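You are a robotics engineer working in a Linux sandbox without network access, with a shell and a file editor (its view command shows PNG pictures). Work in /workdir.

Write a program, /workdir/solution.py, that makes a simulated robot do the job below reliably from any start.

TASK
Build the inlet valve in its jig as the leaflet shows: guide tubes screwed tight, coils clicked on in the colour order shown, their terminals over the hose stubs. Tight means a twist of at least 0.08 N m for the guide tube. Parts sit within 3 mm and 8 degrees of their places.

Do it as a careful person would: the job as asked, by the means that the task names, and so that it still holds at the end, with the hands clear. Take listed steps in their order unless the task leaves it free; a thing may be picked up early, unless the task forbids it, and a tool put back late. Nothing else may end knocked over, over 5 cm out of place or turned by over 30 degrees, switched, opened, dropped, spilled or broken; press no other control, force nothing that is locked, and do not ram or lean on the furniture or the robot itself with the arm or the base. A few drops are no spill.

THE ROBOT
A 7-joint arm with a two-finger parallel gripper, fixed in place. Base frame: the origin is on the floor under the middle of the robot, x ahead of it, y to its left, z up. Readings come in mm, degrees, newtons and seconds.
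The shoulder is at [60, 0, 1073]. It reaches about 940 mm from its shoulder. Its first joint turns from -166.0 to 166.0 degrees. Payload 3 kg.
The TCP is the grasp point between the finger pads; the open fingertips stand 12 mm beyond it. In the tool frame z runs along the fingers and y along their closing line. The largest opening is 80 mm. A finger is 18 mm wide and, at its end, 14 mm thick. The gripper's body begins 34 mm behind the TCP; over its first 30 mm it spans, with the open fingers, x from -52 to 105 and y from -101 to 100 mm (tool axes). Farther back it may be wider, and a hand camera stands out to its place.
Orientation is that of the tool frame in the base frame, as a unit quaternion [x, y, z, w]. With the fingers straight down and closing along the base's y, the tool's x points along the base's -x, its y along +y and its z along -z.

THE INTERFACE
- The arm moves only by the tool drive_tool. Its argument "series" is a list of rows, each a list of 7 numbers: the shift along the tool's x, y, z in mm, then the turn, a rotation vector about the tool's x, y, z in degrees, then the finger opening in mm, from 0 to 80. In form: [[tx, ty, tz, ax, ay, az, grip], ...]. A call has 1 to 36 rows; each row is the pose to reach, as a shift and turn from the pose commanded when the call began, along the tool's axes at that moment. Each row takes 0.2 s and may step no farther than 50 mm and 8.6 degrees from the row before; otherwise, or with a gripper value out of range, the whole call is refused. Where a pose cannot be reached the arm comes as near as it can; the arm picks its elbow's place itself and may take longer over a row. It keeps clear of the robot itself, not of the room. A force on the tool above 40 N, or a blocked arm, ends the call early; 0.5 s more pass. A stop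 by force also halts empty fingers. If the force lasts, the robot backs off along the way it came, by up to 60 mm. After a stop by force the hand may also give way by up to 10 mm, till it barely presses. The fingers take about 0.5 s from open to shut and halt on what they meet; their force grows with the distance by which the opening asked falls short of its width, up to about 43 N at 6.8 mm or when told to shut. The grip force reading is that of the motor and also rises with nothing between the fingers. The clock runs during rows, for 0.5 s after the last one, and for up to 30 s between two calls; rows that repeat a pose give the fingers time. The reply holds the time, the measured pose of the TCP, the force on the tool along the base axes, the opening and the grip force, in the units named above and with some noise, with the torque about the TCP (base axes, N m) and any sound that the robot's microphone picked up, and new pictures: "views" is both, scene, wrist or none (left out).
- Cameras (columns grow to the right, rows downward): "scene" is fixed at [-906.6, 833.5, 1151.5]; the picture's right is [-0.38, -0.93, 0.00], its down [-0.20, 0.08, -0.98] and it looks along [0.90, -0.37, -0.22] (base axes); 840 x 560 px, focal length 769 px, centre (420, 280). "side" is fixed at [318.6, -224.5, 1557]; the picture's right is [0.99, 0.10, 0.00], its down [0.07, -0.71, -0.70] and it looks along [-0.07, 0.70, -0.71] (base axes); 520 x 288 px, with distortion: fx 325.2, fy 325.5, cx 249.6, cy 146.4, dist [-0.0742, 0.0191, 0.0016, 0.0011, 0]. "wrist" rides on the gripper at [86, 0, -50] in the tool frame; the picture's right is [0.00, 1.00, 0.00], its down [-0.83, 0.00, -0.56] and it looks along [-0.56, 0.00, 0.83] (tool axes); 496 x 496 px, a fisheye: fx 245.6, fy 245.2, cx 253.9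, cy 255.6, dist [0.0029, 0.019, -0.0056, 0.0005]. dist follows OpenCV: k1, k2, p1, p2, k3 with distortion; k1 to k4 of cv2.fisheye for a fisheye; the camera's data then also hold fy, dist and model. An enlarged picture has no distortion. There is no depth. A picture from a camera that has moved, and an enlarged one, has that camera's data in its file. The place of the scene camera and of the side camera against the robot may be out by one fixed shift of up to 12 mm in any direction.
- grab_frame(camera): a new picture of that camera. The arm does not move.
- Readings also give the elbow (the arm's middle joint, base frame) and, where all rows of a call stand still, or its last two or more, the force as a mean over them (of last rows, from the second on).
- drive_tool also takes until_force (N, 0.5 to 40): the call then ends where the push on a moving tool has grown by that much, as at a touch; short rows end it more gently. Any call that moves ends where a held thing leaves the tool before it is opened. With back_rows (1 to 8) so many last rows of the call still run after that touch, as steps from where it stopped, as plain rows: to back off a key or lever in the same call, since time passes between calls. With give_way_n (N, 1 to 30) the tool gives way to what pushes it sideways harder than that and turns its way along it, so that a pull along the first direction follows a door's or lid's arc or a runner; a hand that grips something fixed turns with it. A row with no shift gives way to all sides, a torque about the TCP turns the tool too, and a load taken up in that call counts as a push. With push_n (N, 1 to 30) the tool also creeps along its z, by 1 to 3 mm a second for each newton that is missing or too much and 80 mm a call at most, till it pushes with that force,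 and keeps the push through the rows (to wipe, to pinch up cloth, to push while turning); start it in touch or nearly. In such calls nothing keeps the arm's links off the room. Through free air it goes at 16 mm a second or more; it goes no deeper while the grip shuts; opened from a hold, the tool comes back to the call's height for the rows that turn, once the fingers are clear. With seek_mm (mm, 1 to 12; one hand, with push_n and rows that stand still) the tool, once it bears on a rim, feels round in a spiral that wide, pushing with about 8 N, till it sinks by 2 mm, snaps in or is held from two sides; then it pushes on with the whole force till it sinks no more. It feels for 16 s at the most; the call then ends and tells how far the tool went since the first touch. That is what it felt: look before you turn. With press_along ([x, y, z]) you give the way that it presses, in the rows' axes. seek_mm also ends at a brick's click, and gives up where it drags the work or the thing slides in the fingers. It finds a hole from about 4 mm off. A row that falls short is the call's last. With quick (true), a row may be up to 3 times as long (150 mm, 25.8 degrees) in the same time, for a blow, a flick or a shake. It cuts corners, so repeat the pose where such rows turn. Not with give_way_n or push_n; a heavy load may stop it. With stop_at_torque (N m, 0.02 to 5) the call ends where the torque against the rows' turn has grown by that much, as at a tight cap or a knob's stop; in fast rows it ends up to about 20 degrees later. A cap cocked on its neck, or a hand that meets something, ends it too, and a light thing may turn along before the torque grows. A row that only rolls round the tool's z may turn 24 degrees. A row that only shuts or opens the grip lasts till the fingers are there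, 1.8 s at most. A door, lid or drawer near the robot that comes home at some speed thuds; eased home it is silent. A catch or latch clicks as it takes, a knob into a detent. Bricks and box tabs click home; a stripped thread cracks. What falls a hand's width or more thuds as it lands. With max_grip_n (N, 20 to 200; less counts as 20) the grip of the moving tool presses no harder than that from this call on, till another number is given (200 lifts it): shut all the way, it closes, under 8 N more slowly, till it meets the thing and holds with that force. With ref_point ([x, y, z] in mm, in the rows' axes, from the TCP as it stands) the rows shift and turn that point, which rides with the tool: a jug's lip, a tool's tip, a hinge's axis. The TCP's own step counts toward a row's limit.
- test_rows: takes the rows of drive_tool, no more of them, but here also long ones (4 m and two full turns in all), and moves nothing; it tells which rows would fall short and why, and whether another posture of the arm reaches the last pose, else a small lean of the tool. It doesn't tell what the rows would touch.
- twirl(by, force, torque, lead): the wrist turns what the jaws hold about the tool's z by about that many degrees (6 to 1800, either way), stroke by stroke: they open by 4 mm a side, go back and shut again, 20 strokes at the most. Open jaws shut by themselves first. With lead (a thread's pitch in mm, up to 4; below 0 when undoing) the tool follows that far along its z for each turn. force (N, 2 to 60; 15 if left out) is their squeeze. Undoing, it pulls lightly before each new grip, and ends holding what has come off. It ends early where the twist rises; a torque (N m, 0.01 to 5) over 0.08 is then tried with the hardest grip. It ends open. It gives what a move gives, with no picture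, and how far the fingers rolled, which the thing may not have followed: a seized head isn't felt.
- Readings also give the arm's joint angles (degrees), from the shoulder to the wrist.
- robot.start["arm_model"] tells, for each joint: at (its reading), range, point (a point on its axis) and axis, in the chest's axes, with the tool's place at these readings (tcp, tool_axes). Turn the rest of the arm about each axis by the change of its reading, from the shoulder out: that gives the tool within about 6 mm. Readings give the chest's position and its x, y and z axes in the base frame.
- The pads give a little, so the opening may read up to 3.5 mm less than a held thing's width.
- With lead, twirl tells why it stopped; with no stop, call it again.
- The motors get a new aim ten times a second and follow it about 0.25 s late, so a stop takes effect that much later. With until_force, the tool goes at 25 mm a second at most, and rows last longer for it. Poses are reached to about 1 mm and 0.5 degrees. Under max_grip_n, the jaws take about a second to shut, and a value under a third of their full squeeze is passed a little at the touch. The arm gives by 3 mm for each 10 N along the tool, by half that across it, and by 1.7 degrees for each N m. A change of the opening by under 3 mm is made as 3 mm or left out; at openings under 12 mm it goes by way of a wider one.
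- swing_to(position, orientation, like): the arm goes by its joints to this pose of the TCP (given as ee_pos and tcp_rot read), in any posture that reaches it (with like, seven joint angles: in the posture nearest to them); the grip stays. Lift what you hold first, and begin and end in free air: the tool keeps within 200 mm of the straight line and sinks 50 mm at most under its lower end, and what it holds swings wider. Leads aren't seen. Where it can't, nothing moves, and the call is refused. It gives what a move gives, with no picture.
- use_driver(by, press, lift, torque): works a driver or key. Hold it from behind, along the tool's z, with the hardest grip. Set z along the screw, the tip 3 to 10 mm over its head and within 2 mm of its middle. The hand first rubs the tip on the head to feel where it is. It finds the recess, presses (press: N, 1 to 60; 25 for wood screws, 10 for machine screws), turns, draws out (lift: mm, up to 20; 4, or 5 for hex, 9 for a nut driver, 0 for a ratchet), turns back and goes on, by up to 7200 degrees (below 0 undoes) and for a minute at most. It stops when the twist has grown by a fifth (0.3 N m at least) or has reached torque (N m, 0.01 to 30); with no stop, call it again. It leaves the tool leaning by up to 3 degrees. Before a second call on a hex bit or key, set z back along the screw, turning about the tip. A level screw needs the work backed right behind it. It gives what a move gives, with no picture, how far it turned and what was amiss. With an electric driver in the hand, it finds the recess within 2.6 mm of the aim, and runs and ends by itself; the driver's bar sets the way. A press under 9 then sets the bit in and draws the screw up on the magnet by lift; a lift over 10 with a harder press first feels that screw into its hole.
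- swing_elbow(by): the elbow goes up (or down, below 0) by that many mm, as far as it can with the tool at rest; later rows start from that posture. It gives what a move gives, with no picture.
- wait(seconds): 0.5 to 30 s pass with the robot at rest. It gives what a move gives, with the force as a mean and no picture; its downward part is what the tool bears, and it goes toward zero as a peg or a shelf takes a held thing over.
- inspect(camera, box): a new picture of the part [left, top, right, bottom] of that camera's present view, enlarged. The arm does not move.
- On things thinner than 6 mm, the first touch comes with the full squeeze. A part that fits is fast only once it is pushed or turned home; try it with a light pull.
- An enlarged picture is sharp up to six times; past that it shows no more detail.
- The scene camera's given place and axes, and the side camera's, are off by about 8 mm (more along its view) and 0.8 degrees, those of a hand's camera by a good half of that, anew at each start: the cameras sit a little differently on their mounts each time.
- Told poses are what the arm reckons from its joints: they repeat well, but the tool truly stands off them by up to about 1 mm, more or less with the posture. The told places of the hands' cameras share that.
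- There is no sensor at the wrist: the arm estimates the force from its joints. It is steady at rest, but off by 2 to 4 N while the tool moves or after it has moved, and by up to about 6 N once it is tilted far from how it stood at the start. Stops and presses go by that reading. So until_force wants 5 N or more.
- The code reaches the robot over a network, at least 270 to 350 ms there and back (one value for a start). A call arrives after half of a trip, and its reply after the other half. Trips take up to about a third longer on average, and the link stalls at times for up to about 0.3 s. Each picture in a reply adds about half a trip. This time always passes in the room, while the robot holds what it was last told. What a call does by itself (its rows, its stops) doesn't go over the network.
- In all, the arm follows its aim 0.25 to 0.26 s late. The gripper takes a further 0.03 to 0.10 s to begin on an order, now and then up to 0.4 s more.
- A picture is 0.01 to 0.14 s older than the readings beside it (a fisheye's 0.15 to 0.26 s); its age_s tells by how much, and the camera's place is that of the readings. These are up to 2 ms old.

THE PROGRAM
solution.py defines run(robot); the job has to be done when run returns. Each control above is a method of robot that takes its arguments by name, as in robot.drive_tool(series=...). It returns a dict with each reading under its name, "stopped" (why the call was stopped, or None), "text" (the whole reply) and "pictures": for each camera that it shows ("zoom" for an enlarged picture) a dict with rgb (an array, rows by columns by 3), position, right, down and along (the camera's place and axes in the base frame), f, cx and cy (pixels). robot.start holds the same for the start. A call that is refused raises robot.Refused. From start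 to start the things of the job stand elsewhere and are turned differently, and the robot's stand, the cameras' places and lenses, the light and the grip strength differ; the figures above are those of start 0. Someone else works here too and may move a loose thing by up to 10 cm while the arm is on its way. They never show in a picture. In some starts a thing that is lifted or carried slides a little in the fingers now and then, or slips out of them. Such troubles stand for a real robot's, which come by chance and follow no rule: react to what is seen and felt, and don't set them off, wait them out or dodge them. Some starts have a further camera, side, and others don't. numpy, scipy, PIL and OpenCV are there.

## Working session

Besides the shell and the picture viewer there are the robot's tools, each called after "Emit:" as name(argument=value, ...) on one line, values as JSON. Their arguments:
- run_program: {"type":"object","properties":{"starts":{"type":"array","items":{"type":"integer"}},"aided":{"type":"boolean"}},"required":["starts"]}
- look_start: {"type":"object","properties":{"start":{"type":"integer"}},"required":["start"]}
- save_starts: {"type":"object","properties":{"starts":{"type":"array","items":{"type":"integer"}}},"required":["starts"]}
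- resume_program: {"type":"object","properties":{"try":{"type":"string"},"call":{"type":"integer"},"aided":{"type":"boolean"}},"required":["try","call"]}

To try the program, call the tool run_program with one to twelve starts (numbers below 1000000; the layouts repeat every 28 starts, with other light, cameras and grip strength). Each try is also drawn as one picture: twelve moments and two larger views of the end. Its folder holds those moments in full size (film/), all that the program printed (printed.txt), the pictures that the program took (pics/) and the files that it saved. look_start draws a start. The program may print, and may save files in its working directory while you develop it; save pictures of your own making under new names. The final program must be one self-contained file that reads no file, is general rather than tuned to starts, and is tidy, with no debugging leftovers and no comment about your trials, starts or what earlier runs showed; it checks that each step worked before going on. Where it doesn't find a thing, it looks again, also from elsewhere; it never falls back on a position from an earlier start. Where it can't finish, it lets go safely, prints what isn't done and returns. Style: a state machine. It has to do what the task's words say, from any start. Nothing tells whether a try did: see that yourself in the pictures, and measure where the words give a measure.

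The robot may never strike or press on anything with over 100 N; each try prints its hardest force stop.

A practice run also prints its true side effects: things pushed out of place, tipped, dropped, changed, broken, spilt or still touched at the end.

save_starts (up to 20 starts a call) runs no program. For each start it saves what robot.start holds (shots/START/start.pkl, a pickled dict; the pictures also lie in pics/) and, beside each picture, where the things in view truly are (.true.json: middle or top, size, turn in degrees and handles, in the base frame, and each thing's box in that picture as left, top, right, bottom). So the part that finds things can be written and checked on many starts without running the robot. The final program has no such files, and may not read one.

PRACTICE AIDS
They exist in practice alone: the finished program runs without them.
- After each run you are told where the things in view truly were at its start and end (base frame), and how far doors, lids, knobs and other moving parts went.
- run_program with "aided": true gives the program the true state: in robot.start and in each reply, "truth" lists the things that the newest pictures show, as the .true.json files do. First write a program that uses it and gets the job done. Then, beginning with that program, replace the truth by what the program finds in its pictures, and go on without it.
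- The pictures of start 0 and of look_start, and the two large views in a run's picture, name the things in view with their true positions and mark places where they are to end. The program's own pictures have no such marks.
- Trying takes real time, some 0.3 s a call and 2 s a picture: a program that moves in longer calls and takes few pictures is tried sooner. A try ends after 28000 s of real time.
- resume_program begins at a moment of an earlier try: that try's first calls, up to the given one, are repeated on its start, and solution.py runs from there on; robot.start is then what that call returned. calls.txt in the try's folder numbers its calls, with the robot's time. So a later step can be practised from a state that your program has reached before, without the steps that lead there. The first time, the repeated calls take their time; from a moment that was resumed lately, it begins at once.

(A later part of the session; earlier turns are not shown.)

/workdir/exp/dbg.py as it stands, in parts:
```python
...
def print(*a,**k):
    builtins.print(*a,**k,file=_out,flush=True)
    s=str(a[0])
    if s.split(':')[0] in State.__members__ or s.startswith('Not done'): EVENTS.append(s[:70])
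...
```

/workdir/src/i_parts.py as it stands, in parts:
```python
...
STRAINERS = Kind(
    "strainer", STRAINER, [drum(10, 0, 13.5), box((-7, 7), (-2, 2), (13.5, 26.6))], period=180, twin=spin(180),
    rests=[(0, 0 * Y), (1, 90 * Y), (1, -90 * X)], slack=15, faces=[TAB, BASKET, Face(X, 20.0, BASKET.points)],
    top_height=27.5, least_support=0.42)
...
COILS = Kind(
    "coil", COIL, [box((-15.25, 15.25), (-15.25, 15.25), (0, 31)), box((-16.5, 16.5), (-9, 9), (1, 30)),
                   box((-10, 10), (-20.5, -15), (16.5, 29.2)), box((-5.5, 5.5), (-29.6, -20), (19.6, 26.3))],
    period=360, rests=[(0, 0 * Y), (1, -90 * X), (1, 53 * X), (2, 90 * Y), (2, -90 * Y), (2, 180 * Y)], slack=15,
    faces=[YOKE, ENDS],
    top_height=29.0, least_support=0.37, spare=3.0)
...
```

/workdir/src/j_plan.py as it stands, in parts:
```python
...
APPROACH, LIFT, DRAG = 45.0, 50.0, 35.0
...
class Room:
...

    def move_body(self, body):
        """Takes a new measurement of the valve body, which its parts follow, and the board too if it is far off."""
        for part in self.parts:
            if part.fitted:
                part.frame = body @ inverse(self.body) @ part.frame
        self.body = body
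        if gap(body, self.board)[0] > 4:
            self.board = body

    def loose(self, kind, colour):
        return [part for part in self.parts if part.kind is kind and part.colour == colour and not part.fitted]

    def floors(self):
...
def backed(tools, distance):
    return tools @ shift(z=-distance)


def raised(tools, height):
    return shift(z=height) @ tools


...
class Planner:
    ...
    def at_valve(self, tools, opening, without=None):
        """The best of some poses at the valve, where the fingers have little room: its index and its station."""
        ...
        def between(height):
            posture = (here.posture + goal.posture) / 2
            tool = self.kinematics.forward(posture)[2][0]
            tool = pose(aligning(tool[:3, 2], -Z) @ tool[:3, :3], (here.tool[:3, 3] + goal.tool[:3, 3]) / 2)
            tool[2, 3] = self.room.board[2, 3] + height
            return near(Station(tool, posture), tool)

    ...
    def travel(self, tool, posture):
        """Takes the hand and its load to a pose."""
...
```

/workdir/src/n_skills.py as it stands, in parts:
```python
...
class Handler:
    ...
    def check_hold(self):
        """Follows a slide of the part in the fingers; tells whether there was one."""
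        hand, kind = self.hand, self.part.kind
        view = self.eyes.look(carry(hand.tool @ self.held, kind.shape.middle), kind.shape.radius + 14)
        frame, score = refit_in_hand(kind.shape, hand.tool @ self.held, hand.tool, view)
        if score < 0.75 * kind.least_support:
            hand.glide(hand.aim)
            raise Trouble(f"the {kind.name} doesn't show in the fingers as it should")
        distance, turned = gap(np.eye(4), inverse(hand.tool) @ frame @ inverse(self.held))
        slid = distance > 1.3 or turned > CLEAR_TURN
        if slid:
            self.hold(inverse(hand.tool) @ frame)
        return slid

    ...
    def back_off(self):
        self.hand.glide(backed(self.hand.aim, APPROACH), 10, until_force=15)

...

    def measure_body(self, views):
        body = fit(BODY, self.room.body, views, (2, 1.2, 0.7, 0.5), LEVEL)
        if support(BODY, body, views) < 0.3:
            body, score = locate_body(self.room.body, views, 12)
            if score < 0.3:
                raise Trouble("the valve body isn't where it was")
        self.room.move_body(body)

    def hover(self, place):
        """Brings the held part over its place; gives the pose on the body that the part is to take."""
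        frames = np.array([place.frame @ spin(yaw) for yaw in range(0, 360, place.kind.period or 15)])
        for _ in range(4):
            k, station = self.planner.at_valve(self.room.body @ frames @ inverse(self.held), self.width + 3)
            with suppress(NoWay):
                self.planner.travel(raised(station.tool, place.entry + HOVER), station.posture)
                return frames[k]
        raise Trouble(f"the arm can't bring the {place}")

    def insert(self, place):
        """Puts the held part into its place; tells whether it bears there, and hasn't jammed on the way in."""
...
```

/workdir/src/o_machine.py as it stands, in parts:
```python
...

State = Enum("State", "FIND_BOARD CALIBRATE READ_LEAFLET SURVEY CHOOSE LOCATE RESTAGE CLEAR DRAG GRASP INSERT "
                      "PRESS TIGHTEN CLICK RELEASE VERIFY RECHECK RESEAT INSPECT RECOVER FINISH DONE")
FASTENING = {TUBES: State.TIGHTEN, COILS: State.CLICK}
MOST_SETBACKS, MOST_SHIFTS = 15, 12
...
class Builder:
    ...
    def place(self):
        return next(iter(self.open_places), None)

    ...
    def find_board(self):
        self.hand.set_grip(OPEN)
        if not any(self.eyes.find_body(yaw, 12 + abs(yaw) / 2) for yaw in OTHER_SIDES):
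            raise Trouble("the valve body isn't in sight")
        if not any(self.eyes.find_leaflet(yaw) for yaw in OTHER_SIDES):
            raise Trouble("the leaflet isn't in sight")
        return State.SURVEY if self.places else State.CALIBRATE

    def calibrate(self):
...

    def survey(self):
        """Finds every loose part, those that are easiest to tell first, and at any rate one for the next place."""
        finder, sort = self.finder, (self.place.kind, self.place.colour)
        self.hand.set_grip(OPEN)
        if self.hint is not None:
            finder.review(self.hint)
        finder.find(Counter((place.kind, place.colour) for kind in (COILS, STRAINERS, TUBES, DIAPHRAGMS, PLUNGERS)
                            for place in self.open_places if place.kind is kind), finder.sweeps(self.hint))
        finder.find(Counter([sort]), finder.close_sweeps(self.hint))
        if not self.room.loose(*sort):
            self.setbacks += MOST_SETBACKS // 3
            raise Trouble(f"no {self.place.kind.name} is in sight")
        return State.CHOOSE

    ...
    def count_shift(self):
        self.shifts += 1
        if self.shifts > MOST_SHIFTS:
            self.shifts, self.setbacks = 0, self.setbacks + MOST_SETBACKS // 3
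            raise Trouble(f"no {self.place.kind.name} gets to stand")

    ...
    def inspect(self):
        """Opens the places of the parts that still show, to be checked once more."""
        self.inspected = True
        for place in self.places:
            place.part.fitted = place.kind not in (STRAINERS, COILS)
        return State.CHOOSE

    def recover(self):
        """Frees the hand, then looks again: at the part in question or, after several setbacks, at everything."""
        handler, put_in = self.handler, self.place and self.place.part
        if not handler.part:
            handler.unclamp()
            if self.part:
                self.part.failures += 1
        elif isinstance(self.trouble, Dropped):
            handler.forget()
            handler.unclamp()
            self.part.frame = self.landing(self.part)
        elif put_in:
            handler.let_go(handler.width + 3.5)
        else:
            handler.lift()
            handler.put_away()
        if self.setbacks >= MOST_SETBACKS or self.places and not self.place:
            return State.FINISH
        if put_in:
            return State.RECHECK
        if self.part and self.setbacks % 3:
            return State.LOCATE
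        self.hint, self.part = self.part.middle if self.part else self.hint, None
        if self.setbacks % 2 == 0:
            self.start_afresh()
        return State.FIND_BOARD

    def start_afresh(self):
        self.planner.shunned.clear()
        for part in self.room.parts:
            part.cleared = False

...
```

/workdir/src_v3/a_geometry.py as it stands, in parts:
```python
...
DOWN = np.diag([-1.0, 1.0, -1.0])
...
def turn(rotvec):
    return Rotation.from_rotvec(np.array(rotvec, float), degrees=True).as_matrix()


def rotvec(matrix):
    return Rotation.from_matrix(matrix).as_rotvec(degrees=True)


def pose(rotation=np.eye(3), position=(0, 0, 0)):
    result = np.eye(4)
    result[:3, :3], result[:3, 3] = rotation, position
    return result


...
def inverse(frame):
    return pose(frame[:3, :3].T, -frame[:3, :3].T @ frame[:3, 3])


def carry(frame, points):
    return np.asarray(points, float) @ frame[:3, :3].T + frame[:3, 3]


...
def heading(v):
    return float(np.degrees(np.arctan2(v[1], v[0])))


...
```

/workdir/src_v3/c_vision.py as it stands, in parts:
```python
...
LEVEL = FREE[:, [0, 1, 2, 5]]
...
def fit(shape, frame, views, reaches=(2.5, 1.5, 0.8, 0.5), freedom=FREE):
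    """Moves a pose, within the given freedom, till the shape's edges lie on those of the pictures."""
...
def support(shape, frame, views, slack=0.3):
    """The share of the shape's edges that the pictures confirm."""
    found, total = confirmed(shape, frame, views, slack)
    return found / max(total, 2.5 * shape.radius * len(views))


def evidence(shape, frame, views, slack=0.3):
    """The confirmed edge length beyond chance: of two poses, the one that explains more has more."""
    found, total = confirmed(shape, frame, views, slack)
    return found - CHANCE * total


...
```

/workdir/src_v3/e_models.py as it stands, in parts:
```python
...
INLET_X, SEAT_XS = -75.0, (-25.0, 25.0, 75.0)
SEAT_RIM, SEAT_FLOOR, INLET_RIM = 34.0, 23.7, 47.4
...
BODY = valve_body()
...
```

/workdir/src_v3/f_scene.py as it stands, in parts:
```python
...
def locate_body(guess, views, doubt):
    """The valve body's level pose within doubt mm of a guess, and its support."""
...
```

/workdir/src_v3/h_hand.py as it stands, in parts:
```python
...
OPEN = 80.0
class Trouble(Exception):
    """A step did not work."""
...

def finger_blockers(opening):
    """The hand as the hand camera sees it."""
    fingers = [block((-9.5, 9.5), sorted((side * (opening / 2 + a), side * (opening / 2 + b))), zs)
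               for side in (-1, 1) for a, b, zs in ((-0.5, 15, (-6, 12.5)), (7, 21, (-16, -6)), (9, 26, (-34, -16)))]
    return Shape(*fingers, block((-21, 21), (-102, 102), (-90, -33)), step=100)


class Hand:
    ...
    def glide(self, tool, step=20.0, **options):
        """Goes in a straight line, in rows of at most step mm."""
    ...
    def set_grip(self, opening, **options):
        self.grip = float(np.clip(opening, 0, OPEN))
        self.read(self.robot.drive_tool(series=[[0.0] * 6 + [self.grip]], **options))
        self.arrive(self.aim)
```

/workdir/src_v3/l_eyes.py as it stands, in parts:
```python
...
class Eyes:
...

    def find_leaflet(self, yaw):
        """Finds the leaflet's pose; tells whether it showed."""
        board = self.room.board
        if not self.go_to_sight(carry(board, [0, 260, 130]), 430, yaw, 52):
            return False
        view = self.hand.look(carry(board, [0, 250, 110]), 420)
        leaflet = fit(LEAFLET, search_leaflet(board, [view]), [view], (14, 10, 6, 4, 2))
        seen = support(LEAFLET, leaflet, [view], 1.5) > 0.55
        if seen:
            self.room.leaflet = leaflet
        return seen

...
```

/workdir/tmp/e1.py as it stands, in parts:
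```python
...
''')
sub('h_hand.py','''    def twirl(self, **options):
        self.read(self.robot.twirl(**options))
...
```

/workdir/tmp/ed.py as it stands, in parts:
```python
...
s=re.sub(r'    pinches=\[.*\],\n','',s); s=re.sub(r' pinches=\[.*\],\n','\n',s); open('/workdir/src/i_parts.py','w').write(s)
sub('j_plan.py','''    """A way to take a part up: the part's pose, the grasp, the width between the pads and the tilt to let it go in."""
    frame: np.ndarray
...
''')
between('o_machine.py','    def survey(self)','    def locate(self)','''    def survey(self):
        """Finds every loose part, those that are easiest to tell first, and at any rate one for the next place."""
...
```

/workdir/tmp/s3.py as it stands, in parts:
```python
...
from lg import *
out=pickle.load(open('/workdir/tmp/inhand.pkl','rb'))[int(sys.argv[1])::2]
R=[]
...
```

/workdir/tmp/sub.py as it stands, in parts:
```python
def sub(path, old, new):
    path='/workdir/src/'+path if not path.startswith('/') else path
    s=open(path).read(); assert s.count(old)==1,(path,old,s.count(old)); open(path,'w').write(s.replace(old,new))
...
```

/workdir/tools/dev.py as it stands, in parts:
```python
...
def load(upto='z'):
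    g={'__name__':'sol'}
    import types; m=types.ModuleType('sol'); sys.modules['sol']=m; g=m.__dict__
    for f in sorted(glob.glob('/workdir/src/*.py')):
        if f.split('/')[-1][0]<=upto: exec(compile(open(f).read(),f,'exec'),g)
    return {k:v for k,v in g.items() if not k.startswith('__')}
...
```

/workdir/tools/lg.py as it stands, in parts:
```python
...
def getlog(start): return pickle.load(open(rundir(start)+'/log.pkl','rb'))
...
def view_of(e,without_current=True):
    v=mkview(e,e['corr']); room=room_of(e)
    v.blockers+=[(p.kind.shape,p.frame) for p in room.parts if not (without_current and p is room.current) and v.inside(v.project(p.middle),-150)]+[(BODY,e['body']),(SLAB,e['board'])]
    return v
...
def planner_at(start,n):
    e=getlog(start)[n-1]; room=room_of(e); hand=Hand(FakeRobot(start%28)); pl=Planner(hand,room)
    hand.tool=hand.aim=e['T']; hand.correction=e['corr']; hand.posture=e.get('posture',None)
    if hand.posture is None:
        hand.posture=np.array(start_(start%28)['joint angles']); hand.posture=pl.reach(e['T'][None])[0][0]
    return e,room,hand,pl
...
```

```bash
cd /workdir && export OMP_NUM_THREADS=1 OPENBLAS_NUM_THREADS=1 && sed -i 's/if score < 0.75 \* kind.least_support:/if score < 0.7 * kind.least_support:/' src/n_skills.py && cat > tmp/b1.py <<'E'
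import sys,glob,re
sys.path.insert(0,'/workdir/tools')
from lg import *
for d in sorted(glob.glob('/workdir/runs/02[7-9]_start*')):
    L=pickle.load(open(d+'/log.pkl','rb'))
    D=np.array([np.r_[(inverse(e['board'])@e['body'])[:3,3],heading((inverse(e['board'])@e['body'])[:3,0])] for e in L[20:]])
    print(d[-8:],D.min(0),D.max(0),len({e['board'].tobytes() for e in L[20:]}))
E
python3 tmp/b1.py; cat > tmp/b2.py <<'E'
import sys
sys.path.insert(0,'/workdir/tools')
from lg import *
L=getlog(110); print([(i+1,e['tag'][:22]) for i,e in enumerate(L) if 210<i<226 or i>344])
E
python3 tmp/b2.py
```

```text
_start76 [-0.33 -1.2  -0.83 -0.53] [0.91 1.29 0.   0.75] 1
_start77 [-0.58 -0.17 -0.77 -0.17] [0.65 0.87 0.1  0.18] 1
_start78 [-1.63 -0.41 -1.36 -0.25] [0.66 0.72 0.01 0.16] 2
_start80 [-0.41 -0.46 -1.18 -0.32] [1.03 0.77 0.15 0.26] 1
_start81 [-0.22 -0.28 -0.83 -0.1 ] [0.79 0.81 0.34 0.24] 1
_start83 [-0.09 -0.29 -0.13 -0.12] [0.41 0.24 0.43 0.07] 3
start101 [-0.35 -0.29 -0.94 -0.25] [0.78 0.68 0.   0.09] 1
_start90 [-0.86 -0.11 -1.05 -0.19] [0.8  1.12 0.38 0.43] 1
_start93 [-0.36 -0.54 -0.82 -0.33] [0.6  0.53 0.41 0.1 ] 1
_start94 [-0.95 -0.42 -0.67 -0.26] [0.52 0.6  0.66 0.26] 1
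_start95 [-0.56 -0.3  -0.56 -0.29] [0.48 0.39 0.17 0.08] 1
_start96 [-0.32 -0.31 -0.89 -0.34] [0.85 0.5  0.36 0.21] 1
start100 [-0.55 -0.66 -0.69 -0.3 ] [0.91 0.38 1.04 0.13] 1
start107 [-0.92 -0.85 -0.96 -0.18] [0.48 0.13 0.16 0.24] 1
start110 [-0.26 -0.18 -1.26 -0.1 ] [0.67 0.73 0.   0.18] 2
_start88 [ 0.   -0.5  -0.51 -0.17] [0.89 0.71 0.43 0.17] 1
_start97 [-0.65 -0.68 -0.64 -0.18] [0.54 0.39 0.19 0.23] 1
_start99 [-0.46 -0.59 -0.66 -0.2 ] [0.86 0.66 0.21 0.27] 1
[(212, 'SURVEY:find/sweep'), (213, 'SURVEY:find/sweep'), (214, 'SURVEY:find/sweep'), (215, 'SURVEY:find/sweep'), (216, 'SURVEY:find/sweep'), (217, 'SURVEY:find/sweep'), (218, 'SURVEY:find/sweep'), (219, 'SURVEY:find/sweep'), (220, 'SURVEY:find/sweep'), (221, 'SURVEY:find/sweep'), (222, 'SURVEY:find/sweep'), (223, 'SURVEY:find/sweep'), (224, 'SURVEY:find/sweep'), (225, 'SURVEY:find/sweep'), (226, 'SURVEY:find/sweep'), (346, 'FIND_BOARD:find_board/'), (347, 'FIND_BOARD:find_board/'), (348, 'FIND_BOARD:find_board/'), (349, 'FIND_BOARD:find_board/'), (350, 'FIND_BOARD:find_board/'), (351, 'FIND_BOARD:find_board/'), (352, 'FIND_BOARD:find_board/'), (353, 'FIND_BOARD:find_board/'), (354, 'FIND_BOARD:find_board/'), (355, 'FIND_BOARD:find_board/')]
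```

```bash
cd /workdir && export OMP_NUM_THREADS=1 OPENBLAS_NUM_THREADS=1 && python3 - <<'E'
import sys; sys.path.insert(0,'/workdir/tmp')
from sub import *
between('j_plan.py','    def move_body(','    def loose(','''    def move_body(self, body):
        """Takes a new measurement of the valve body, which its parts follow."""
        for part in self.parts:
            if part.fitted:
                part.frame = body @ inverse(self.body) @ part.frame
        self.body = body

    def in_jig(self, body):
        ends = np.outer([-105, 105], X)
        return np.linalg.norm(carry(body, ends) - carry(self.board, ends), axis=1).max() < 4

''')
sub('l_eyes.py','''    def find_leaflet(self, yaw):''','''    def survey_body(self):
        """Measures the valve body from all round, be it in its jig or on the jig's rim; tells whether it showed."""
        room = self.room
        views = self.views(carry(room.body, BODY.middle), 125, 270, 3)
        if not views:
            return False
        for view in views:
            view.blockers = view.blockers[:1]
        starts = (room.board, room.body, locate_body(raised(room.board, 5), views, 14)[0])
        body = max((fit(BODY, start, views, (4, 2.5, 1.5, 0.8, 0.5)) for start in starts),
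                   key=lambda fitted: evidence(BODY, fitted, views))
        if room.in_jig(body):
            body = fit(BODY, room.board, views, (2, 1.2, 0.7, 0.5), LEVEL)
        seen = support(BODY, body, views) > 0.3
        if seen:
            room.move_body(body)
        return seen

    def find_leaflet(self, yaw):''')
sub('h_hand.py','''def finger_blockers(''','''class Astray(Trouble):
    """The valve body doesn't show in its jig."""


def finger_blockers(''')
between('n_skills.py','    def measure_body(','    def hover(','''    def put_body_back(self):
        """Takes the valve body by its inlet and sets it into its jig."""
        hand, room = self.hand, self.room
        grips = np.array([pose(turn(Z * yaw) @ DOWN, (INLET_X, 0, INLET_RIM - 5)) for yaw in (0, 180)])
        k, station = self.planner.at_valve(room.body @ grips, 42)
        hand.set_grip(station.opening)
        self.planner.travel(backed(station.tool, APPROACH), station.posture)
        hand.glide(station.tool, 3, until_force=10)
        if hand.stopped:
            raise Trouble("the fingers met something on the way to the inlet")
        hand.set_grip(0, max_grip_n=40)
        home = room.board @ grips[k]
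        for tool in (raised(station.tool, home[2, 3] + 10 - station.tool[2, 3]), raised(home, 10), raised(home, -3)):
            hand.glide(tool, 1, until_force=12)
        hand.set_grip(station.opening)
        self.back_off()

    def measure_body(self, views):
        body = fit(BODY, self.room.body, views, (2, 1.2, 0.7, 0.5), LEVEL)
        if support(BODY, body, views) < 0.3 or not self.room.in_jig(body):
            raise Astray("the valve body isn't where it was")
        self.room.move_body(body)

''')
O='o_machine.py'
between(O,'State = Enum(','FASTENING','''State = Enum("State", "FIND_BOARD CALIBRATE READ_LEAFLET CHECK_JIG PUT_BACK SURVEY CHOOSE LOCATE RESTAGE CLEAR DRAG "
                      "GRASP INSERT PRESS TIGHTEN CLICK RELEASE VERIFY RECHECK RESEAT INSPECT RECOVER FINISH DONE")
''')
sub(O,'''    def survey(self):''','''    def check_jig(self):
        self.hand.set_grip(OPEN)
        if not self.eyes.survey_body():
            return State.FIND_BOARD
        if not self.room.in_jig(self.room.body):
            return State.PUT_BACK
        self.eyes.find_leaflet(0)
        return State.CHOOSE if self.place.part else State.SURVEY

    def put_back(self):
        self.count_shift()
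        self.handler.put_body_back()
        return State.CHECK_JIG

    def survey(self):''')
sub(O,'''        return State.SURVEY if self.places else State.CALIBRATE
''','''        return State.CHOOSE if self.places else State.CALIBRATE
''')
sub(O,'''            raise Trouble(f"no {self.place.kind.name} gets to stand")''','''            raise Trouble(f"the {self.place} gets no nearer to its place")''')
sub(O,'''            place.part.fitted = place.kind not in (STRAINERS, COILS)
        return State.CHOOSE
''','''            place.part.fitted = place.kind not in (STRAINERS, COILS)
        return State.CHECK_JIG
''')
sub(O,'''        if put_in:
            return State.RECHECK
        if self.part and self.setbacks % 3:
            return State.LOCATE
        self.hint, self.part = self.part.middle if self.part else self.hint, None
        if self.setbacks % 2 == 0:
            self.start_afresh()
        return State.FIND_BOARD
''','''        if self.part and self.setbacks % 3 and not isinstance(self.trouble, Astray):
            return State.RECHECK if put_in else State.LOCATE
        self.hint, self.part = self.part.middle if self.part else self.hint, None
        if self.setbacks % 2 == 0:
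            self.start_afresh()
        return State.CHECK_JIG if self.places else State.FIND_BOARD
''')
E
cat > tmp/b2.py <<'E'
import sys
sys.path.insert(0,'/workdir/tools')
from lg import *
L=getlog(110)
for ns in ((212,213,214),(215,216,217),(218,219,220),(346,348,350)):
    e,room,hand,pl=planner_at(110,171)
    class E2(Eyes):
        def views(s,*a): return [view_of(L[n-1]) for n in ns]
    ey=E2(hand,room,pl); t=time.time(); ok=ey.survey_body(); d=inverse(room.board)@room.body
    vs=ey.views()
    for v in vs: v.blockers=v.blockers[:1]
    print(ok,d[:3,3],rotvec(d[:3,:3]),room.in_jig(room.body),support(BODY,room.body,vs),time.time()-t)
E
python3 tmp/b2.py
```

```text
True [-2.26 -2.68  5.24] [-3.59  1.37  1.15] False 0.3899965976786633 2.2665505409240723
True [-2.74 -2.26  5.44] [-3.59  1.6   1.56] False 0.43792498475140074 2.5211071968078613
False [ 0.58  0.72 -0.44] [0.   0.   0.02] True 0.1197350982192985 2.4326086044311523
True [-3.52 -3.36  4.95] [-11.55   1.3    1.19] False 0.44910729723502807 2.1924033164978027
```

```bash
cd /workdir; ls; ls src exp tools; wc -l src/*; cat tools/mk.sh; cat src/o_machine.py
```

```text
__pycache__
exp
pics
runs
shots
solution.py
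src
src_v2
src_v3
start0
tmp
tools
exp:
base.py
common.py
dbg.py
e1.py
e10.py
e11.py
e12.py
e13.py
e2.py
e3.py
e4.py
e5.py
e6.py
e7.py
e8.py
e9.py
h1.py

src:
a_geometry.py
b_shapes.py
c_vision.py
d_kin.py
e_models.py
f_scene.py
g_room.py
h_hand.py
i_parts.py
j_plan.py
k_sight.py
l_eyes.py
m_finder.py
n_skills.py
o_machine.py

tools:
data.py
dev.py
dims.py
lg.py
logmont.py
mk.sh
mont.py
pl.sh
stats.py
   100 src/a_geometry.py
    93 src/b_shapes.py
   272 src/c_vision.py
    79 src/d_kin.py
    47 src/e_models.py
   111 src/f_scene.py
   114 src/g_room.py
   135 src/h_hand.py
   235 src/i_parts.py
   404 src/j_plan.py
   240 src/k_sight.py
   159 src/l_eyes.py
    86 src/m_finder.py
   272 src/n_skills.py
   298 src/o_machine.py
  2645 total
#!/bin/bash
# mk.sh upto-letter extra files...
cd /workdir; up=$1; shift
{ for f in src/*.py; do b=$(basename $f); [[ "${b:0:1}" > "$up" ]] || cat $f; done; cat "$@" </dev/null; } > solution.py
python3 -m py_compile solution.py && wc -l solution.py
# ---------------------------------------------------------------------------------------------------------------------
# The state machine
# ---------------------------------------------------------------------------------------------------------------------

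State = Enum("State", "FIND_BOARD CALIBRATE READ_LEAFLET CHECK_JIG PUT_BACK SURVEY CHOOSE LOCATE RESTAGE CLEAR DRAG "
                      "GRASP INSERT PRESS TIGHTEN CLICK RELEASE VERIFY RECHECK RESEAT INSPECT RECOVER FINISH DONE")
FASTENING = {TUBES: State.TIGHTEN, COILS: State.CLICK}
MOST_SETBACKS, MOST_SHIFTS = 15, 12
OTHER_SIDES = (0, 25, -25)


class Builder:
    """Each state is a method that does one step and returns the next state; a Trouble leads to RECOVER.

    The valve body lies loose in its jig, so a part that may be fast or jammed on it is never lifted.
    """

    def __init__(self, robot):
        self.hand = Hand(robot)
        views = [View(picture) for picture in robot.start["pictures"].values()]
        self.room = Room(search_board(views, self.hand.kinematics.shoulder)[0])
        self.planner = Planner(self.hand, self.room)
        self.eyes = Eyes(self.hand, self.room, self.planner)
        self.finder = Finder(self.eyes, self.room)
        self.handler = Handler(self.hand, self.room, self.planner, self.eyes)
        self.places = []
        self.part = self.move = self.trouble = self.hint = None
        self.setbacks = self.shifts = 0
        self.inspected = False

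    @property
    def open_places(self):
        return [place for place in self.places if not (place.part and place.part.fitted)]

    @property
    def place(self):
        return next(iter(self.open_places), None)

    def run(self):
        state = State.FIND_BOARD
        while state is not State.DONE:
            try:
                state = getattr(self, state.name.lower())()
            except (Trouble, self.hand.robot.Refused) as trouble:
                print(f"{state.name}: {trouble}")
                self.trouble, self.setbacks = trouble, self.setbacks + 1
                state = State.RECOVER if self.setbacks < 2 * MOST_SETBACKS else State.DONE

    def find_board(self):
        self.hand.set_grip(OPEN)
        if not any(self.eyes.find_body(yaw, 12 + abs(yaw) / 2) for yaw in OTHER_SIDES):
            raise Trouble("the valve body isn't in sight")
        if not any(self.eyes.find_leaflet(yaw) for yaw in OTHER_SIDES):
            raise Trouble("the leaflet isn't in sight")
        return State.CHOOSE if self.places else State.CALIBRATE

    def calibrate(self):
        if not self.eyes.calibrate():
            raise Trouble("the sights of the valve body don't agree")
        self.eyes.centre_camera()
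        return State.READ_LEAFLET

    def read_leaflet(self):
        for yaw in OTHER_SIDES:
            colours = self.eyes.find_leaflet(yaw) and self.eyes.read_leaflet(yaw)
            if colours:
                self.places = leaflet_steps(colours)
                return State.SURVEY
        raise Trouble("the leaflet can't be read")

    def check_jig(self):
        self.hand.set_grip(OPEN)
        if not self.eyes.survey_body():
            return State.FIND_BOARD
        if not self.room.in_jig(self.room.body):
            return State.PUT_BACK
        self.eyes.find_leaflet(0)
        return State.CHOOSE if self.place.part else State.SURVEY

    def put_back(self):
        self.count_shift()
        self.handler.put_body_back()
        return State.CHECK_JIG

    def survey(self):
        """Finds every loose part, those that are easiest to tell first, and at any rate one for the next place."""
        finder, sort = self.finder, (self.place.kind, self.place.colour)
        self.hand.set_grip(OPEN)
        if self.hint is not None:
            finder.review(self.hint)
        finder.find(Counter((place.kind, place.colour) for kind in (COILS, STRAINERS, TUBES, DIAPHRAGMS, PLUNGERS)
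                            for place in self.open_places if place.kind is kind), finder.sweeps(self.hint))
        finder.find(Counter([sort]), finder.close_sweeps(self.hint))
        if not self.room.loose(*sort):
            self.setbacks += MOST_SETBACKS // 3
            raise Trouble(f"no {self.place.kind.name} is in sight")
        return State.CHOOSE

    def choose(self):
        """Picks the next move: one that gets a part on toward the next place, else one that makes room for that."""
        if not self.place:
            return State.FINISH if self.inspected else State.INSPECT
        if self.place.part:
            return State.RECHECK
        parts = sorted(self.room.loose(self.place.kind, self.place.colour), key=lambda part: (
            part.failures, part.kind.flips(part.frame), np.linalg.norm(part.middle - self.room.body[:3, 3])))
        if not parts:
            return State.SURVEY
        near = sorted(self.room.parts, key=lambda other: np.linalg.norm(other.middle - parts[0].middle))
        movable = [other for other in near if not other.fitted and not other.cleared
                   and (other in parts or np.linalg.norm(other.middle - parts[0].middle) < 110)]
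        for self.planner.finger_margin in (FINGER_MARGIN, 0.0):
            if self.plan(self.planner.progress, parts):
                return State.GRASP if self.move.release is None else State.RESTAGE
            if self.plan(self.planner.clearing, movable):
                return State.CLEAR
        self.planner.finger_margin = FINGER_MARGIN
        if self.plan(self.planner.dragging, parts):
            return State.DRAG
        self.part = parts[0]
        raise Trouble(f"the fingers can't get at a {self.place.kind.name}")

    def plan(self, planning, parts):
        """Takes the first of some parts for which there is a move; tells whether there was one."""
        for self.part in parts:
            self.move = planning(self.part)
            if self.move:
                return True
        return False

    def locate(self):
        if self.finder.locate(self.part, 16):
            return State.CHOOSE
        self.room.parts.remove(self.part)
        self.hint, self.part = self.part.middle, None
        return State.SURVEY

    def restage(self):
        """Takes a part that can't go into the valve as it is and sets it down in a better way."""
        self.count_shift()
        self.handler.grasp(self.part, self.move)
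        self.handler.lift()
        self.handler.set_down(self.move.release)
        return State.LOCATE

    def clear(self):
        """Takes a part that is hemmed in, or in the way, to a free place."""
        state = self.restage()
        self.part.cleared = True
        return state

    def drag(self):
        self.count_shift()
        self.handler.drag(self.part, self.move)
        self.part.cleared = False
        return State.LOCATE

    def count_shift(self):
        self.shifts += 1
        if self.shifts > MOST_SHIFTS:
            self.shifts, self.setbacks = 0, self.setbacks + MOST_SETBACKS // 3
            raise Trouble(f"the {self.place} gets no nearer to its place")

    def grasp(self):
        self.handler.grasp(self.part, self.move)
        self.handler.lift()
        return State.INSERT

    def insert(self):
        """Puts the part in; if it jams, it is let go, to slide home by itself."""
        bears = self.handler.insert(self.place)
        self.place.part = self.part
        return FASTENING.get(self.part.kind, State.PRESS) if bears else State.RELEASE

    def press(self):
        self.handler.press(12)
        return State.RELEASE

    def tighten(self):
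        self.place.fast |= self.handler.tighten()
        return State.VERIFY

    def click(self):
        for force in (26, 33):
            self.place.fast |= bool(self.hand.sounds)
            if not self.place.fast:
                self.handler.press(force)
        self.place.fast |= bool(self.hand.sounds)
        return State.RELEASE

    def release(self):
        self.handler.let_go(self.handler.width + self.part.kind.spare)
        return State.VERIFY

    def verify(self):
        """Checks the part from where the hand has just let it go."""
        if not self.accept(self.eyes.look_twice(self.part.middle, 55, self.part)):
            raise Trouble(f"the {self.place} doesn't sit right")
        return State.CHOOSE

    def accept(self, views):
        """Closes the present place if its part is fast, where it has to be, and the pictures show it in place.

        A part that is fast but stays wrong is left as it is, so that the rest can still be built.
        """
        place = self.place
        distance, turned = self.handler.misfit(place, views)
        place.right = (distance <= PLACE_TOLERANCE and turned <= TURN_TOLERANCE
                       and (place.fast or place.kind not in FASTENING))
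        if not (place.right or place.fast and place.rechecks >= 3):
            return False
        place.part.fitted, self.part, self.hint, self.setbacks, self.shifts = True, None, None, 0, 0
        self.start_afresh()
        return True

    def recheck(self):
        """Checks a part that has been put in from other sides; one that is loose and well off is fetched anew."""
        place, self.part = self.place, self.place.part
        place.rechecks += 1
        target = self.room.body @ place.frame
        views = self.eyes.views(carry(target, place.kind.shape.middle), 55, 170, 2, self.part)
        if not views:
            raise Trouble(f"there is no sight of the {place}")
        if self.accept(views):
            return State.CHOOSE
        close = self.part.seen and gap(self.part.frame, target)[0] < 4 and angle(self.part.frame[:3, 2], Z) < 6
        if place.fast or close and place.rechecks % 3:
            return State.RESEAT
        place.part = None
        return State.LOCATE

    def reseat(self):
        part, grips = self.part, self.part.kind.top_grips
        _, station = self.planner.at_valve(part.frame @ grips.tools, grips.widths[0] + part.kind.spare, part)
        self.handler.grasp(part, Move(part.frame, station, grips.widths[0]))
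        self.handler.straighten(self.place)
        return FASTENING.get(self.part.kind, State.PRESS)

    def inspect(self):
        """Opens the places of the parts that still show, to be checked once more."""
        self.inspected = True
        for place in self.places:
            place.part.fitted = place.kind not in (STRAINERS, COILS)
        return State.CHECK_JIG

    def recover(self):
        """Frees the hand, then looks again: at the part in question or, after several setbacks, at everything."""
        handler, put_in = self.handler, self.place and self.place.part
        if not handler.part:
            handler.unclamp()
            if self.part:
                self.part.failures += 1
        elif isinstance(self.trouble, Dropped):
            handler.forget()
            handler.unclamp()
            self.part.frame = self.landing(self.part)
        elif put_in:
            handler.let_go(handler.width + 3.5)
        else:
            handler.lift()
            handler.put_away()
        if self.setbacks >= MOST_SETBACKS or self.places and not self.place:
            return State.FINISH
        if self.part and self.setbacks % 3 and not isinstance(self.trouble, Astray):
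            return State.RECHECK if put_in else State.LOCATE
        self.hint, self.part = self.part.middle if self.part else self.hint, None
        if self.setbacks % 2 == 0:
            self.start_afresh()
        return State.CHECK_JIG if self.places else State.FIND_BOARD

    def start_afresh(self):
        self.planner.shunned.clear()
        for part in self.room.parts:
            part.cleared = False

    def landing(self, part):
        """Where a part that fell is likely to be: in its place if it was over that, else on what lies under it."""
        target = self.room.body @ self.place.frame
        if np.linalg.norm((part.frame - target)[:2, 3]) < 12:
            return pose(part.frame[:3, :3], target[:3, 3] + Z * self.place.bearing)
        return part.kind.toppled(part.frame, self.room.floor(part.middle))

    def finish(self):
        self.eyes.go_to_sight(self.room.board[:3, 3], 400, 0, 12)
        self.hand.set_grip(OPEN)
        return State.DONE


def run(robot):
    builder = Builder(robot)
    builder.run()
    undone = [place for place in builder.places if not place.right]
    for place in undone:
        print(f"Not done: {place}")
    if not builder.places:
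        print("Not done: the valve isn't built, as the workplace couldn't be made out")
    elif not undone:
        print("The inlet valve is built.")
```

```bash
cd /workdir; cat src/n_skills.py
```

```text
# ---------------------------------------------------------------------------------------------------------------------
# Handling parts
# ---------------------------------------------------------------------------------------------------------------------

TOUCH, HOVER = 6.0, 18.0
TIGHT_TORQUE, THREAD_PITCH, THREAD_RUN = 0.13, 1.5, 4.7
PLACE_TOLERANCE, TURN_TOLERANCE = 2.2, 5.0


@dataclass(eq=False)
class Place:
    """Where a part belongs: its pose on the body.

    The heights over that pose are those at which it enters, can begin to jam, is past all rims and bears.
    """
    kind: Kind
    colour: str
    frame: np.ndarray
    entry: float
    guided: float
    inside: float = 4.0
    bearing: float = 0.0
    part: Part = None
    fast: bool = False
    right: bool = False
    rechecks: int = 0

    def __str__(self):
        where = "in the inlet" if self.frame[0, 3] == INLET_X else f"on seat {SEAT_XS.index(self.frame[0, 3]) + 1}"
        return " ".join(filter(None, (self.colour, self.kind.name, where)))


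def leaflet_steps(colours):
    return [Place(STRAINERS, "yellow", shift(INLET_X, 0, 33.8), 14, 10),
            *(Place(DIAPHRAGMS, None, shift(x, 0, 23.0), 12, 4) for x in SEAT_XS),
            *(Place(PLUNGERS, None, shift(x, 0, 34.0), 10, 5) for x in SEAT_XS),
            *(Place(TUBES, None, shift(x, 0, 26.8), 38, 6.5, 6.5, THREAD_RUN) for x in SEAT_XS),
            *(Place(COILS, colour, shift(x, 0, 46.0), 36, 30, 5.0, 1.0) for x, colour in zip(SEAT_XS, colours))]


class Handler:
    """Takes, carries, sets down and fits parts. While a part is held, the room doesn't list it."""

    def __init__(self, hand, room, planner, eyes):
        self.hand, self.room, self.planner, self.eyes = hand, room, planner, eyes
        self.part = self.held = None
        self.width, self.firm = 0.0, True

    def hold(self, held):
        self.held = held
        self.planner.load = with_radius(carry(held, self.part.kind.shape.hull[::2]))

    def forget(self):
        """Gives the held part back to the room, where the hand now has it."""
        self.part.frame = self.hand.tool @ self.held
        self.room.parts.append(self.part)
        self.part, self.planner.load, self.hand.least_opening = None, np.zeros((0, 4)), -np.inf

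    def approach(self, part, station):
        """Goes to just before a grasp and measures the part again from there."""
        kind = part.kind
        self.hand.set_grip(station.opening)
        self.planner.travel(backed(station.tool, APPROACH), station.posture)
        views = self.eyes.look_twice(part.middle, kind.shape.radius + 12, part)
        frame = refit(kind, part.frame, views)
        if support(kind.shape, frame, views[-1:]) < 0.85 * kind.least_support:
            raise Trouble(f"the {kind.name} isn't where it was")
        part.frame = frame

    def grasp(self, part, move):
        """Closes the fingers on a part."""
        hand, kind, opening = self.hand, part.kind, move.station.opening
        part.frame, grip = move.frame, inverse(move.frame) @ move.station.tool
        self.approach(part, move.station)
        tool = part.frame @ grip
        if gap(tool, move.station.tool)[0] > 2.5 and self.planner.margins(tool[None], opening, part)[0] < -0.8:
            raise Trouble(f"the {kind.name} has shifted to where this grip has no room")
        hand.glide(backed(tool, APPROACH - 10))
        hand.glide(backed(tool, 5), 5, until_force=10)
        if not hand.stopped:
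            hand.glide(tool, 1.5, until_force=TOUCH)
        if gap(hand.tool, tool)[0] > 3:
            raise Trouble(f"the fingers met something on the way to the {kind.name}")
        if hand.stopped:
            hand.glide(backed(hand.tool, 0.6))
        hand.set_grip(0, max_grip_n=28 if kind is TUBES else 40)
        if hand.stopped:
            hand.set_grip(0)
        if not (max(move.width - 4.2, 0.45 * move.width) if move.firm else 1.5) < hand.opening < move.width + 2:
            hand.set_grip(opening)
            raise Trouble(f"the fingers didn't close on the {kind.name} as they should")
        self.room.parts.remove(part)
        self.part, self.width, self.firm = part, hand.opening + 0.6, move.firm
        self.hold(shift(*(inverse(hand.tool) @ tool)[:3, 3] * [1, 0, 1]) @ inverse(grip))
        hand.least_opening, hand.sounds = 0.4 * hand.opening, []

    def drag(self, part, move):
        """Sets the shut fingertips on a part and draws it along."""
        hand, tool = self.hand, move.station.tool
        hand.set_grip(0)
        self.planner.travel(backed(tool, APPROACH), move.station.posture)
        hand.glide(backed(tool, 7), 5, until_force=10)
        if not hand.stopped:
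            hand.glide(backed(tool, -3), 1, until_force=5)
            hand.glide(moved(hand.aim, move.stroke - 1.5 * Z), 2, until_force=12)
        part.frame = moved(part.frame, 0.6 * (hand.tool - tool)[:3, 3] * [1, 1, 0])
        self.back_off()
        hand.set_grip(OPEN)

    def lift(self):
        self.hand.glide(raised(self.hand.aim, LIFT), 12)

    def check_hold(self):
        """Follows a slide of the part in the fingers; tells whether there was one."""
        hand, kind = self.hand, self.part.kind
        view = self.eyes.look(carry(hand.tool @ self.held, kind.shape.middle), kind.shape.radius + 14)
        frame, score = refit_in_hand(kind.shape, hand.tool @ self.held, hand.tool, view)
        if score < 0.7 * kind.least_support:
            hand.glide(hand.aim)
            raise Trouble(f"the {kind.name} doesn't show in the fingers as it should")
        distance, turned = gap(np.eye(4), inverse(hand.tool) @ frame @ inverse(self.held))
        slid = distance > 1.3 or turned > CLEAR_TURN
        if slid:
            self.hold(inverse(hand.tool) @ frame)
        return slid

    def let_go(self, opening):
        self.forget()
        self.hand.set_grip(opening)
        self.back_off()

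    def unclamp(self):
        """Gets the hand clear of whatever it may have closed on."""
        if self.hand.grip < self.hand.opening - 1:
            self.hand.set_grip(self.hand.opening + 4)
        self.back_off()

    def back_off(self):
        self.hand.glide(backed(self.hand.aim, APPROACH), 10, until_force=15)

    def set_down(self, release):
        """Lets the held part go at a free place on the board, at the given tilt."""
        hand, planner, part = self.hand, self.planner, self.part
        for _ in range(5):
            stations = [station for _, station in planner.put_downs(part, self.held, self.width, release)]
            if not stations:
                break
            station = planner.promising(part, self.held, stations)
            try:
                planner.travel(raised(station.tool, LIFT), station.posture)
            except NoWay:
                continue
            target = station.tool @ self.held
            slid = self.firm and self.check_hold()
            tool = target @ inverse(self.held)
            if slid and (gap(tool, station.tool)[1] > 10 or planner.margins(tool[None], station.opening)[0] < -0.8):
                continue
            hand.glide(raised(tool, LIFT - 10))
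            hand.glide(raised(tool, 5), 5, until_force=8)
            if not hand.stopped:
                hand.glide(raised(tool, -5), 1, until_force=5)
            if hand.tool[2, 3] < tool[2, 3] + 8:
                self.let_go(station.opening)
                part.frame = part.kind.toppled(part.frame, self.room.board[2, 3])
                return
            planner.taken_spots.append(target[:3, 3])
            self.lift()
        raise Trouble(f"there is no place to set the {part.kind.name} down")

    def put_away(self):
        """Sets the held part down in any way, standing if it nearly does."""
        hand, kind = self.hand, self.part.kind
        frame = kind.levelled(hand.tool @ self.held)
        _, rest, off = kind.nearest_rest(frame)
        for release in [rest] * (off < 45) + [kind.resting(frame[:3, :3])]:
            try:
                return self.set_down(release)
            except Dropped:
                raise
            except Trouble as trouble:
                print(f"Setting down: {trouble}")
        hand.glide(raised(hand.aim, self.room.floor(hand.tool[:3, 3]) - hand.tool[2, 3]), 5, until_force=TOUCH)
        self.let_go(self.width + 6)

    def put_body_back(self):
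        """Takes the valve body by its inlet and sets it into its jig."""
        hand, room = self.hand, self.room
        grips = np.array([pose(turn(Z * yaw) @ DOWN, (INLET_X, 0, INLET_RIM - 5)) for yaw in (0, 180)])
        k, station = self.planner.at_valve(room.body @ grips, 42)
        hand.set_grip(station.opening)
        self.planner.travel(backed(station.tool, APPROACH), station.posture)
        hand.glide(station.tool, 3, until_force=10)
        if hand.stopped:
            raise Trouble("the fingers met something on the way to the inlet")
        hand.set_grip(0, max_grip_n=40)
        home = room.board @ grips[k]
        for tool in (raised(station.tool, home[2, 3] + 10 - station.tool[2, 3]), raised(home, 10), raised(home, -3)):
            hand.glide(tool, 1, until_force=12)
        hand.set_grip(station.opening)
        self.back_off()

    def measure_body(self, views):
        body = fit(BODY, self.room.body, views, (2, 1.2, 0.7, 0.5), LEVEL)
        if support(BODY, body, views) < 0.3 or not self.room.in_jig(body):
            raise Astray("the valve body isn't where it was")
        self.room.move_body(body)

    def hover(self, place):
        """Brings the held part over its place; gives the pose on the body that the part is to take."""
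        frames = np.array([place.frame @ spin(yaw) for yaw in range(0, 360, place.kind.period or 15)])
        for _ in range(4):
            k, station = self.planner.at_valve(self.room.body @ frames @ inverse(self.held), self.width + 3)
            with suppress(NoWay):
                self.planner.travel(raised(station.tool, place.entry + HOVER), station.posture)
                return frames[k]
        raise Trouble(f"the arm can't bring the {place}")

    def insert(self, place):
        """Puts the held part into its place; tells whether it bears there, and hasn't jammed on the way in."""
        hand, kind, frame = self.hand, place.kind, self.hover(place)
        for _ in range(3):
            views = self.eyes.look_twice(carry(self.room.body @ frame, [0, 0, -10]), 70)
            for view in views:
                view.blockers.append((kind.shape, view.told @ inverse(MOUNT) @ self.held))
            self.measure_body(views)
            self.check_hold()
            if angle(self.held[:3, 2], -Z) > CLEAR_TURN or abs(inverse(self.held)[2, 3] - kind.top_height) > 7:
                raise Trouble(f"the {kind.name} has slid too far in the fingers")
            tool = self.room.body @ frame @ inverse(self.held)
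            hand.sounds.clear()
            hand.glide(raised(tool, place.entry + 5), 5, until_force=10)
            hand.glide(raised(tool, place.bearing - 1.5), 2, until_force=TOUCH + 1)
            if hand.tool[2, 3] - tool[2, 3] > place.inside - 0.7:
                hand.feel(10, 3)
            height = hand.tool[2, 3] - tool[2, 3]
            if height < place.guided:
                return height < place.inside
            hand.glide(raised(hand.aim, place.entry + HOVER - height), 5)
        raise Trouble(f"the {place} doesn't go in")

    def straighten(self, place):
        """Turns a held part that sits in its place to the heading that it should have, if any."""
        if place.kind.period:
            off = heading((inverse(self.room.body @ place.frame) @ self.hand.tool @ self.held)[:3, 0])
            self.hand.glide(self.hand.aim @ spin(wrap(off, place.kind.period)), stop_at_torque=0.4)

    def press(self, force):
        """Pushes the held part home."""
        self.hand.glide(raised(self.hand.aim, -0.6 * force), 1.0, until_force=force)

    def tighten(self):
        """Screws the held tube in and lets it go; tells whether the twist reached the torque."""
        hand = self.hand
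        hand.glide(raised(hand.tool, -1.5), 1.0, until_force=TOUCH)
        self.forget()
        tight = any("torque asked for" in hand.twirl(720, 15, TIGHT_TORQUE, THREAD_PITCH) for _ in range(3))
        self.unclamp()
        return tight

    def misfit(self, place, views):
        """Takes the pose of a place's part from pictures; gives its distance and angle from where it belongs."""
        self.measure_body(views)
        part, target = place.part, self.room.body @ place.frame
        frame, credit = Recogniser(part, views, self.room).seated(target)
        part.seen = credit > 0.85 * part.kind.least_support
        if not part.seen:
            return np.inf, np.inf
        part.frame = frame
        turned = wrap(heading((inverse(target) @ frame)[:3, 0]), part.kind.period) if part.kind.period else 0
        return gap(frame, target)[0], np.hypot(angle(frame[:3, 2], Z), turned)
```

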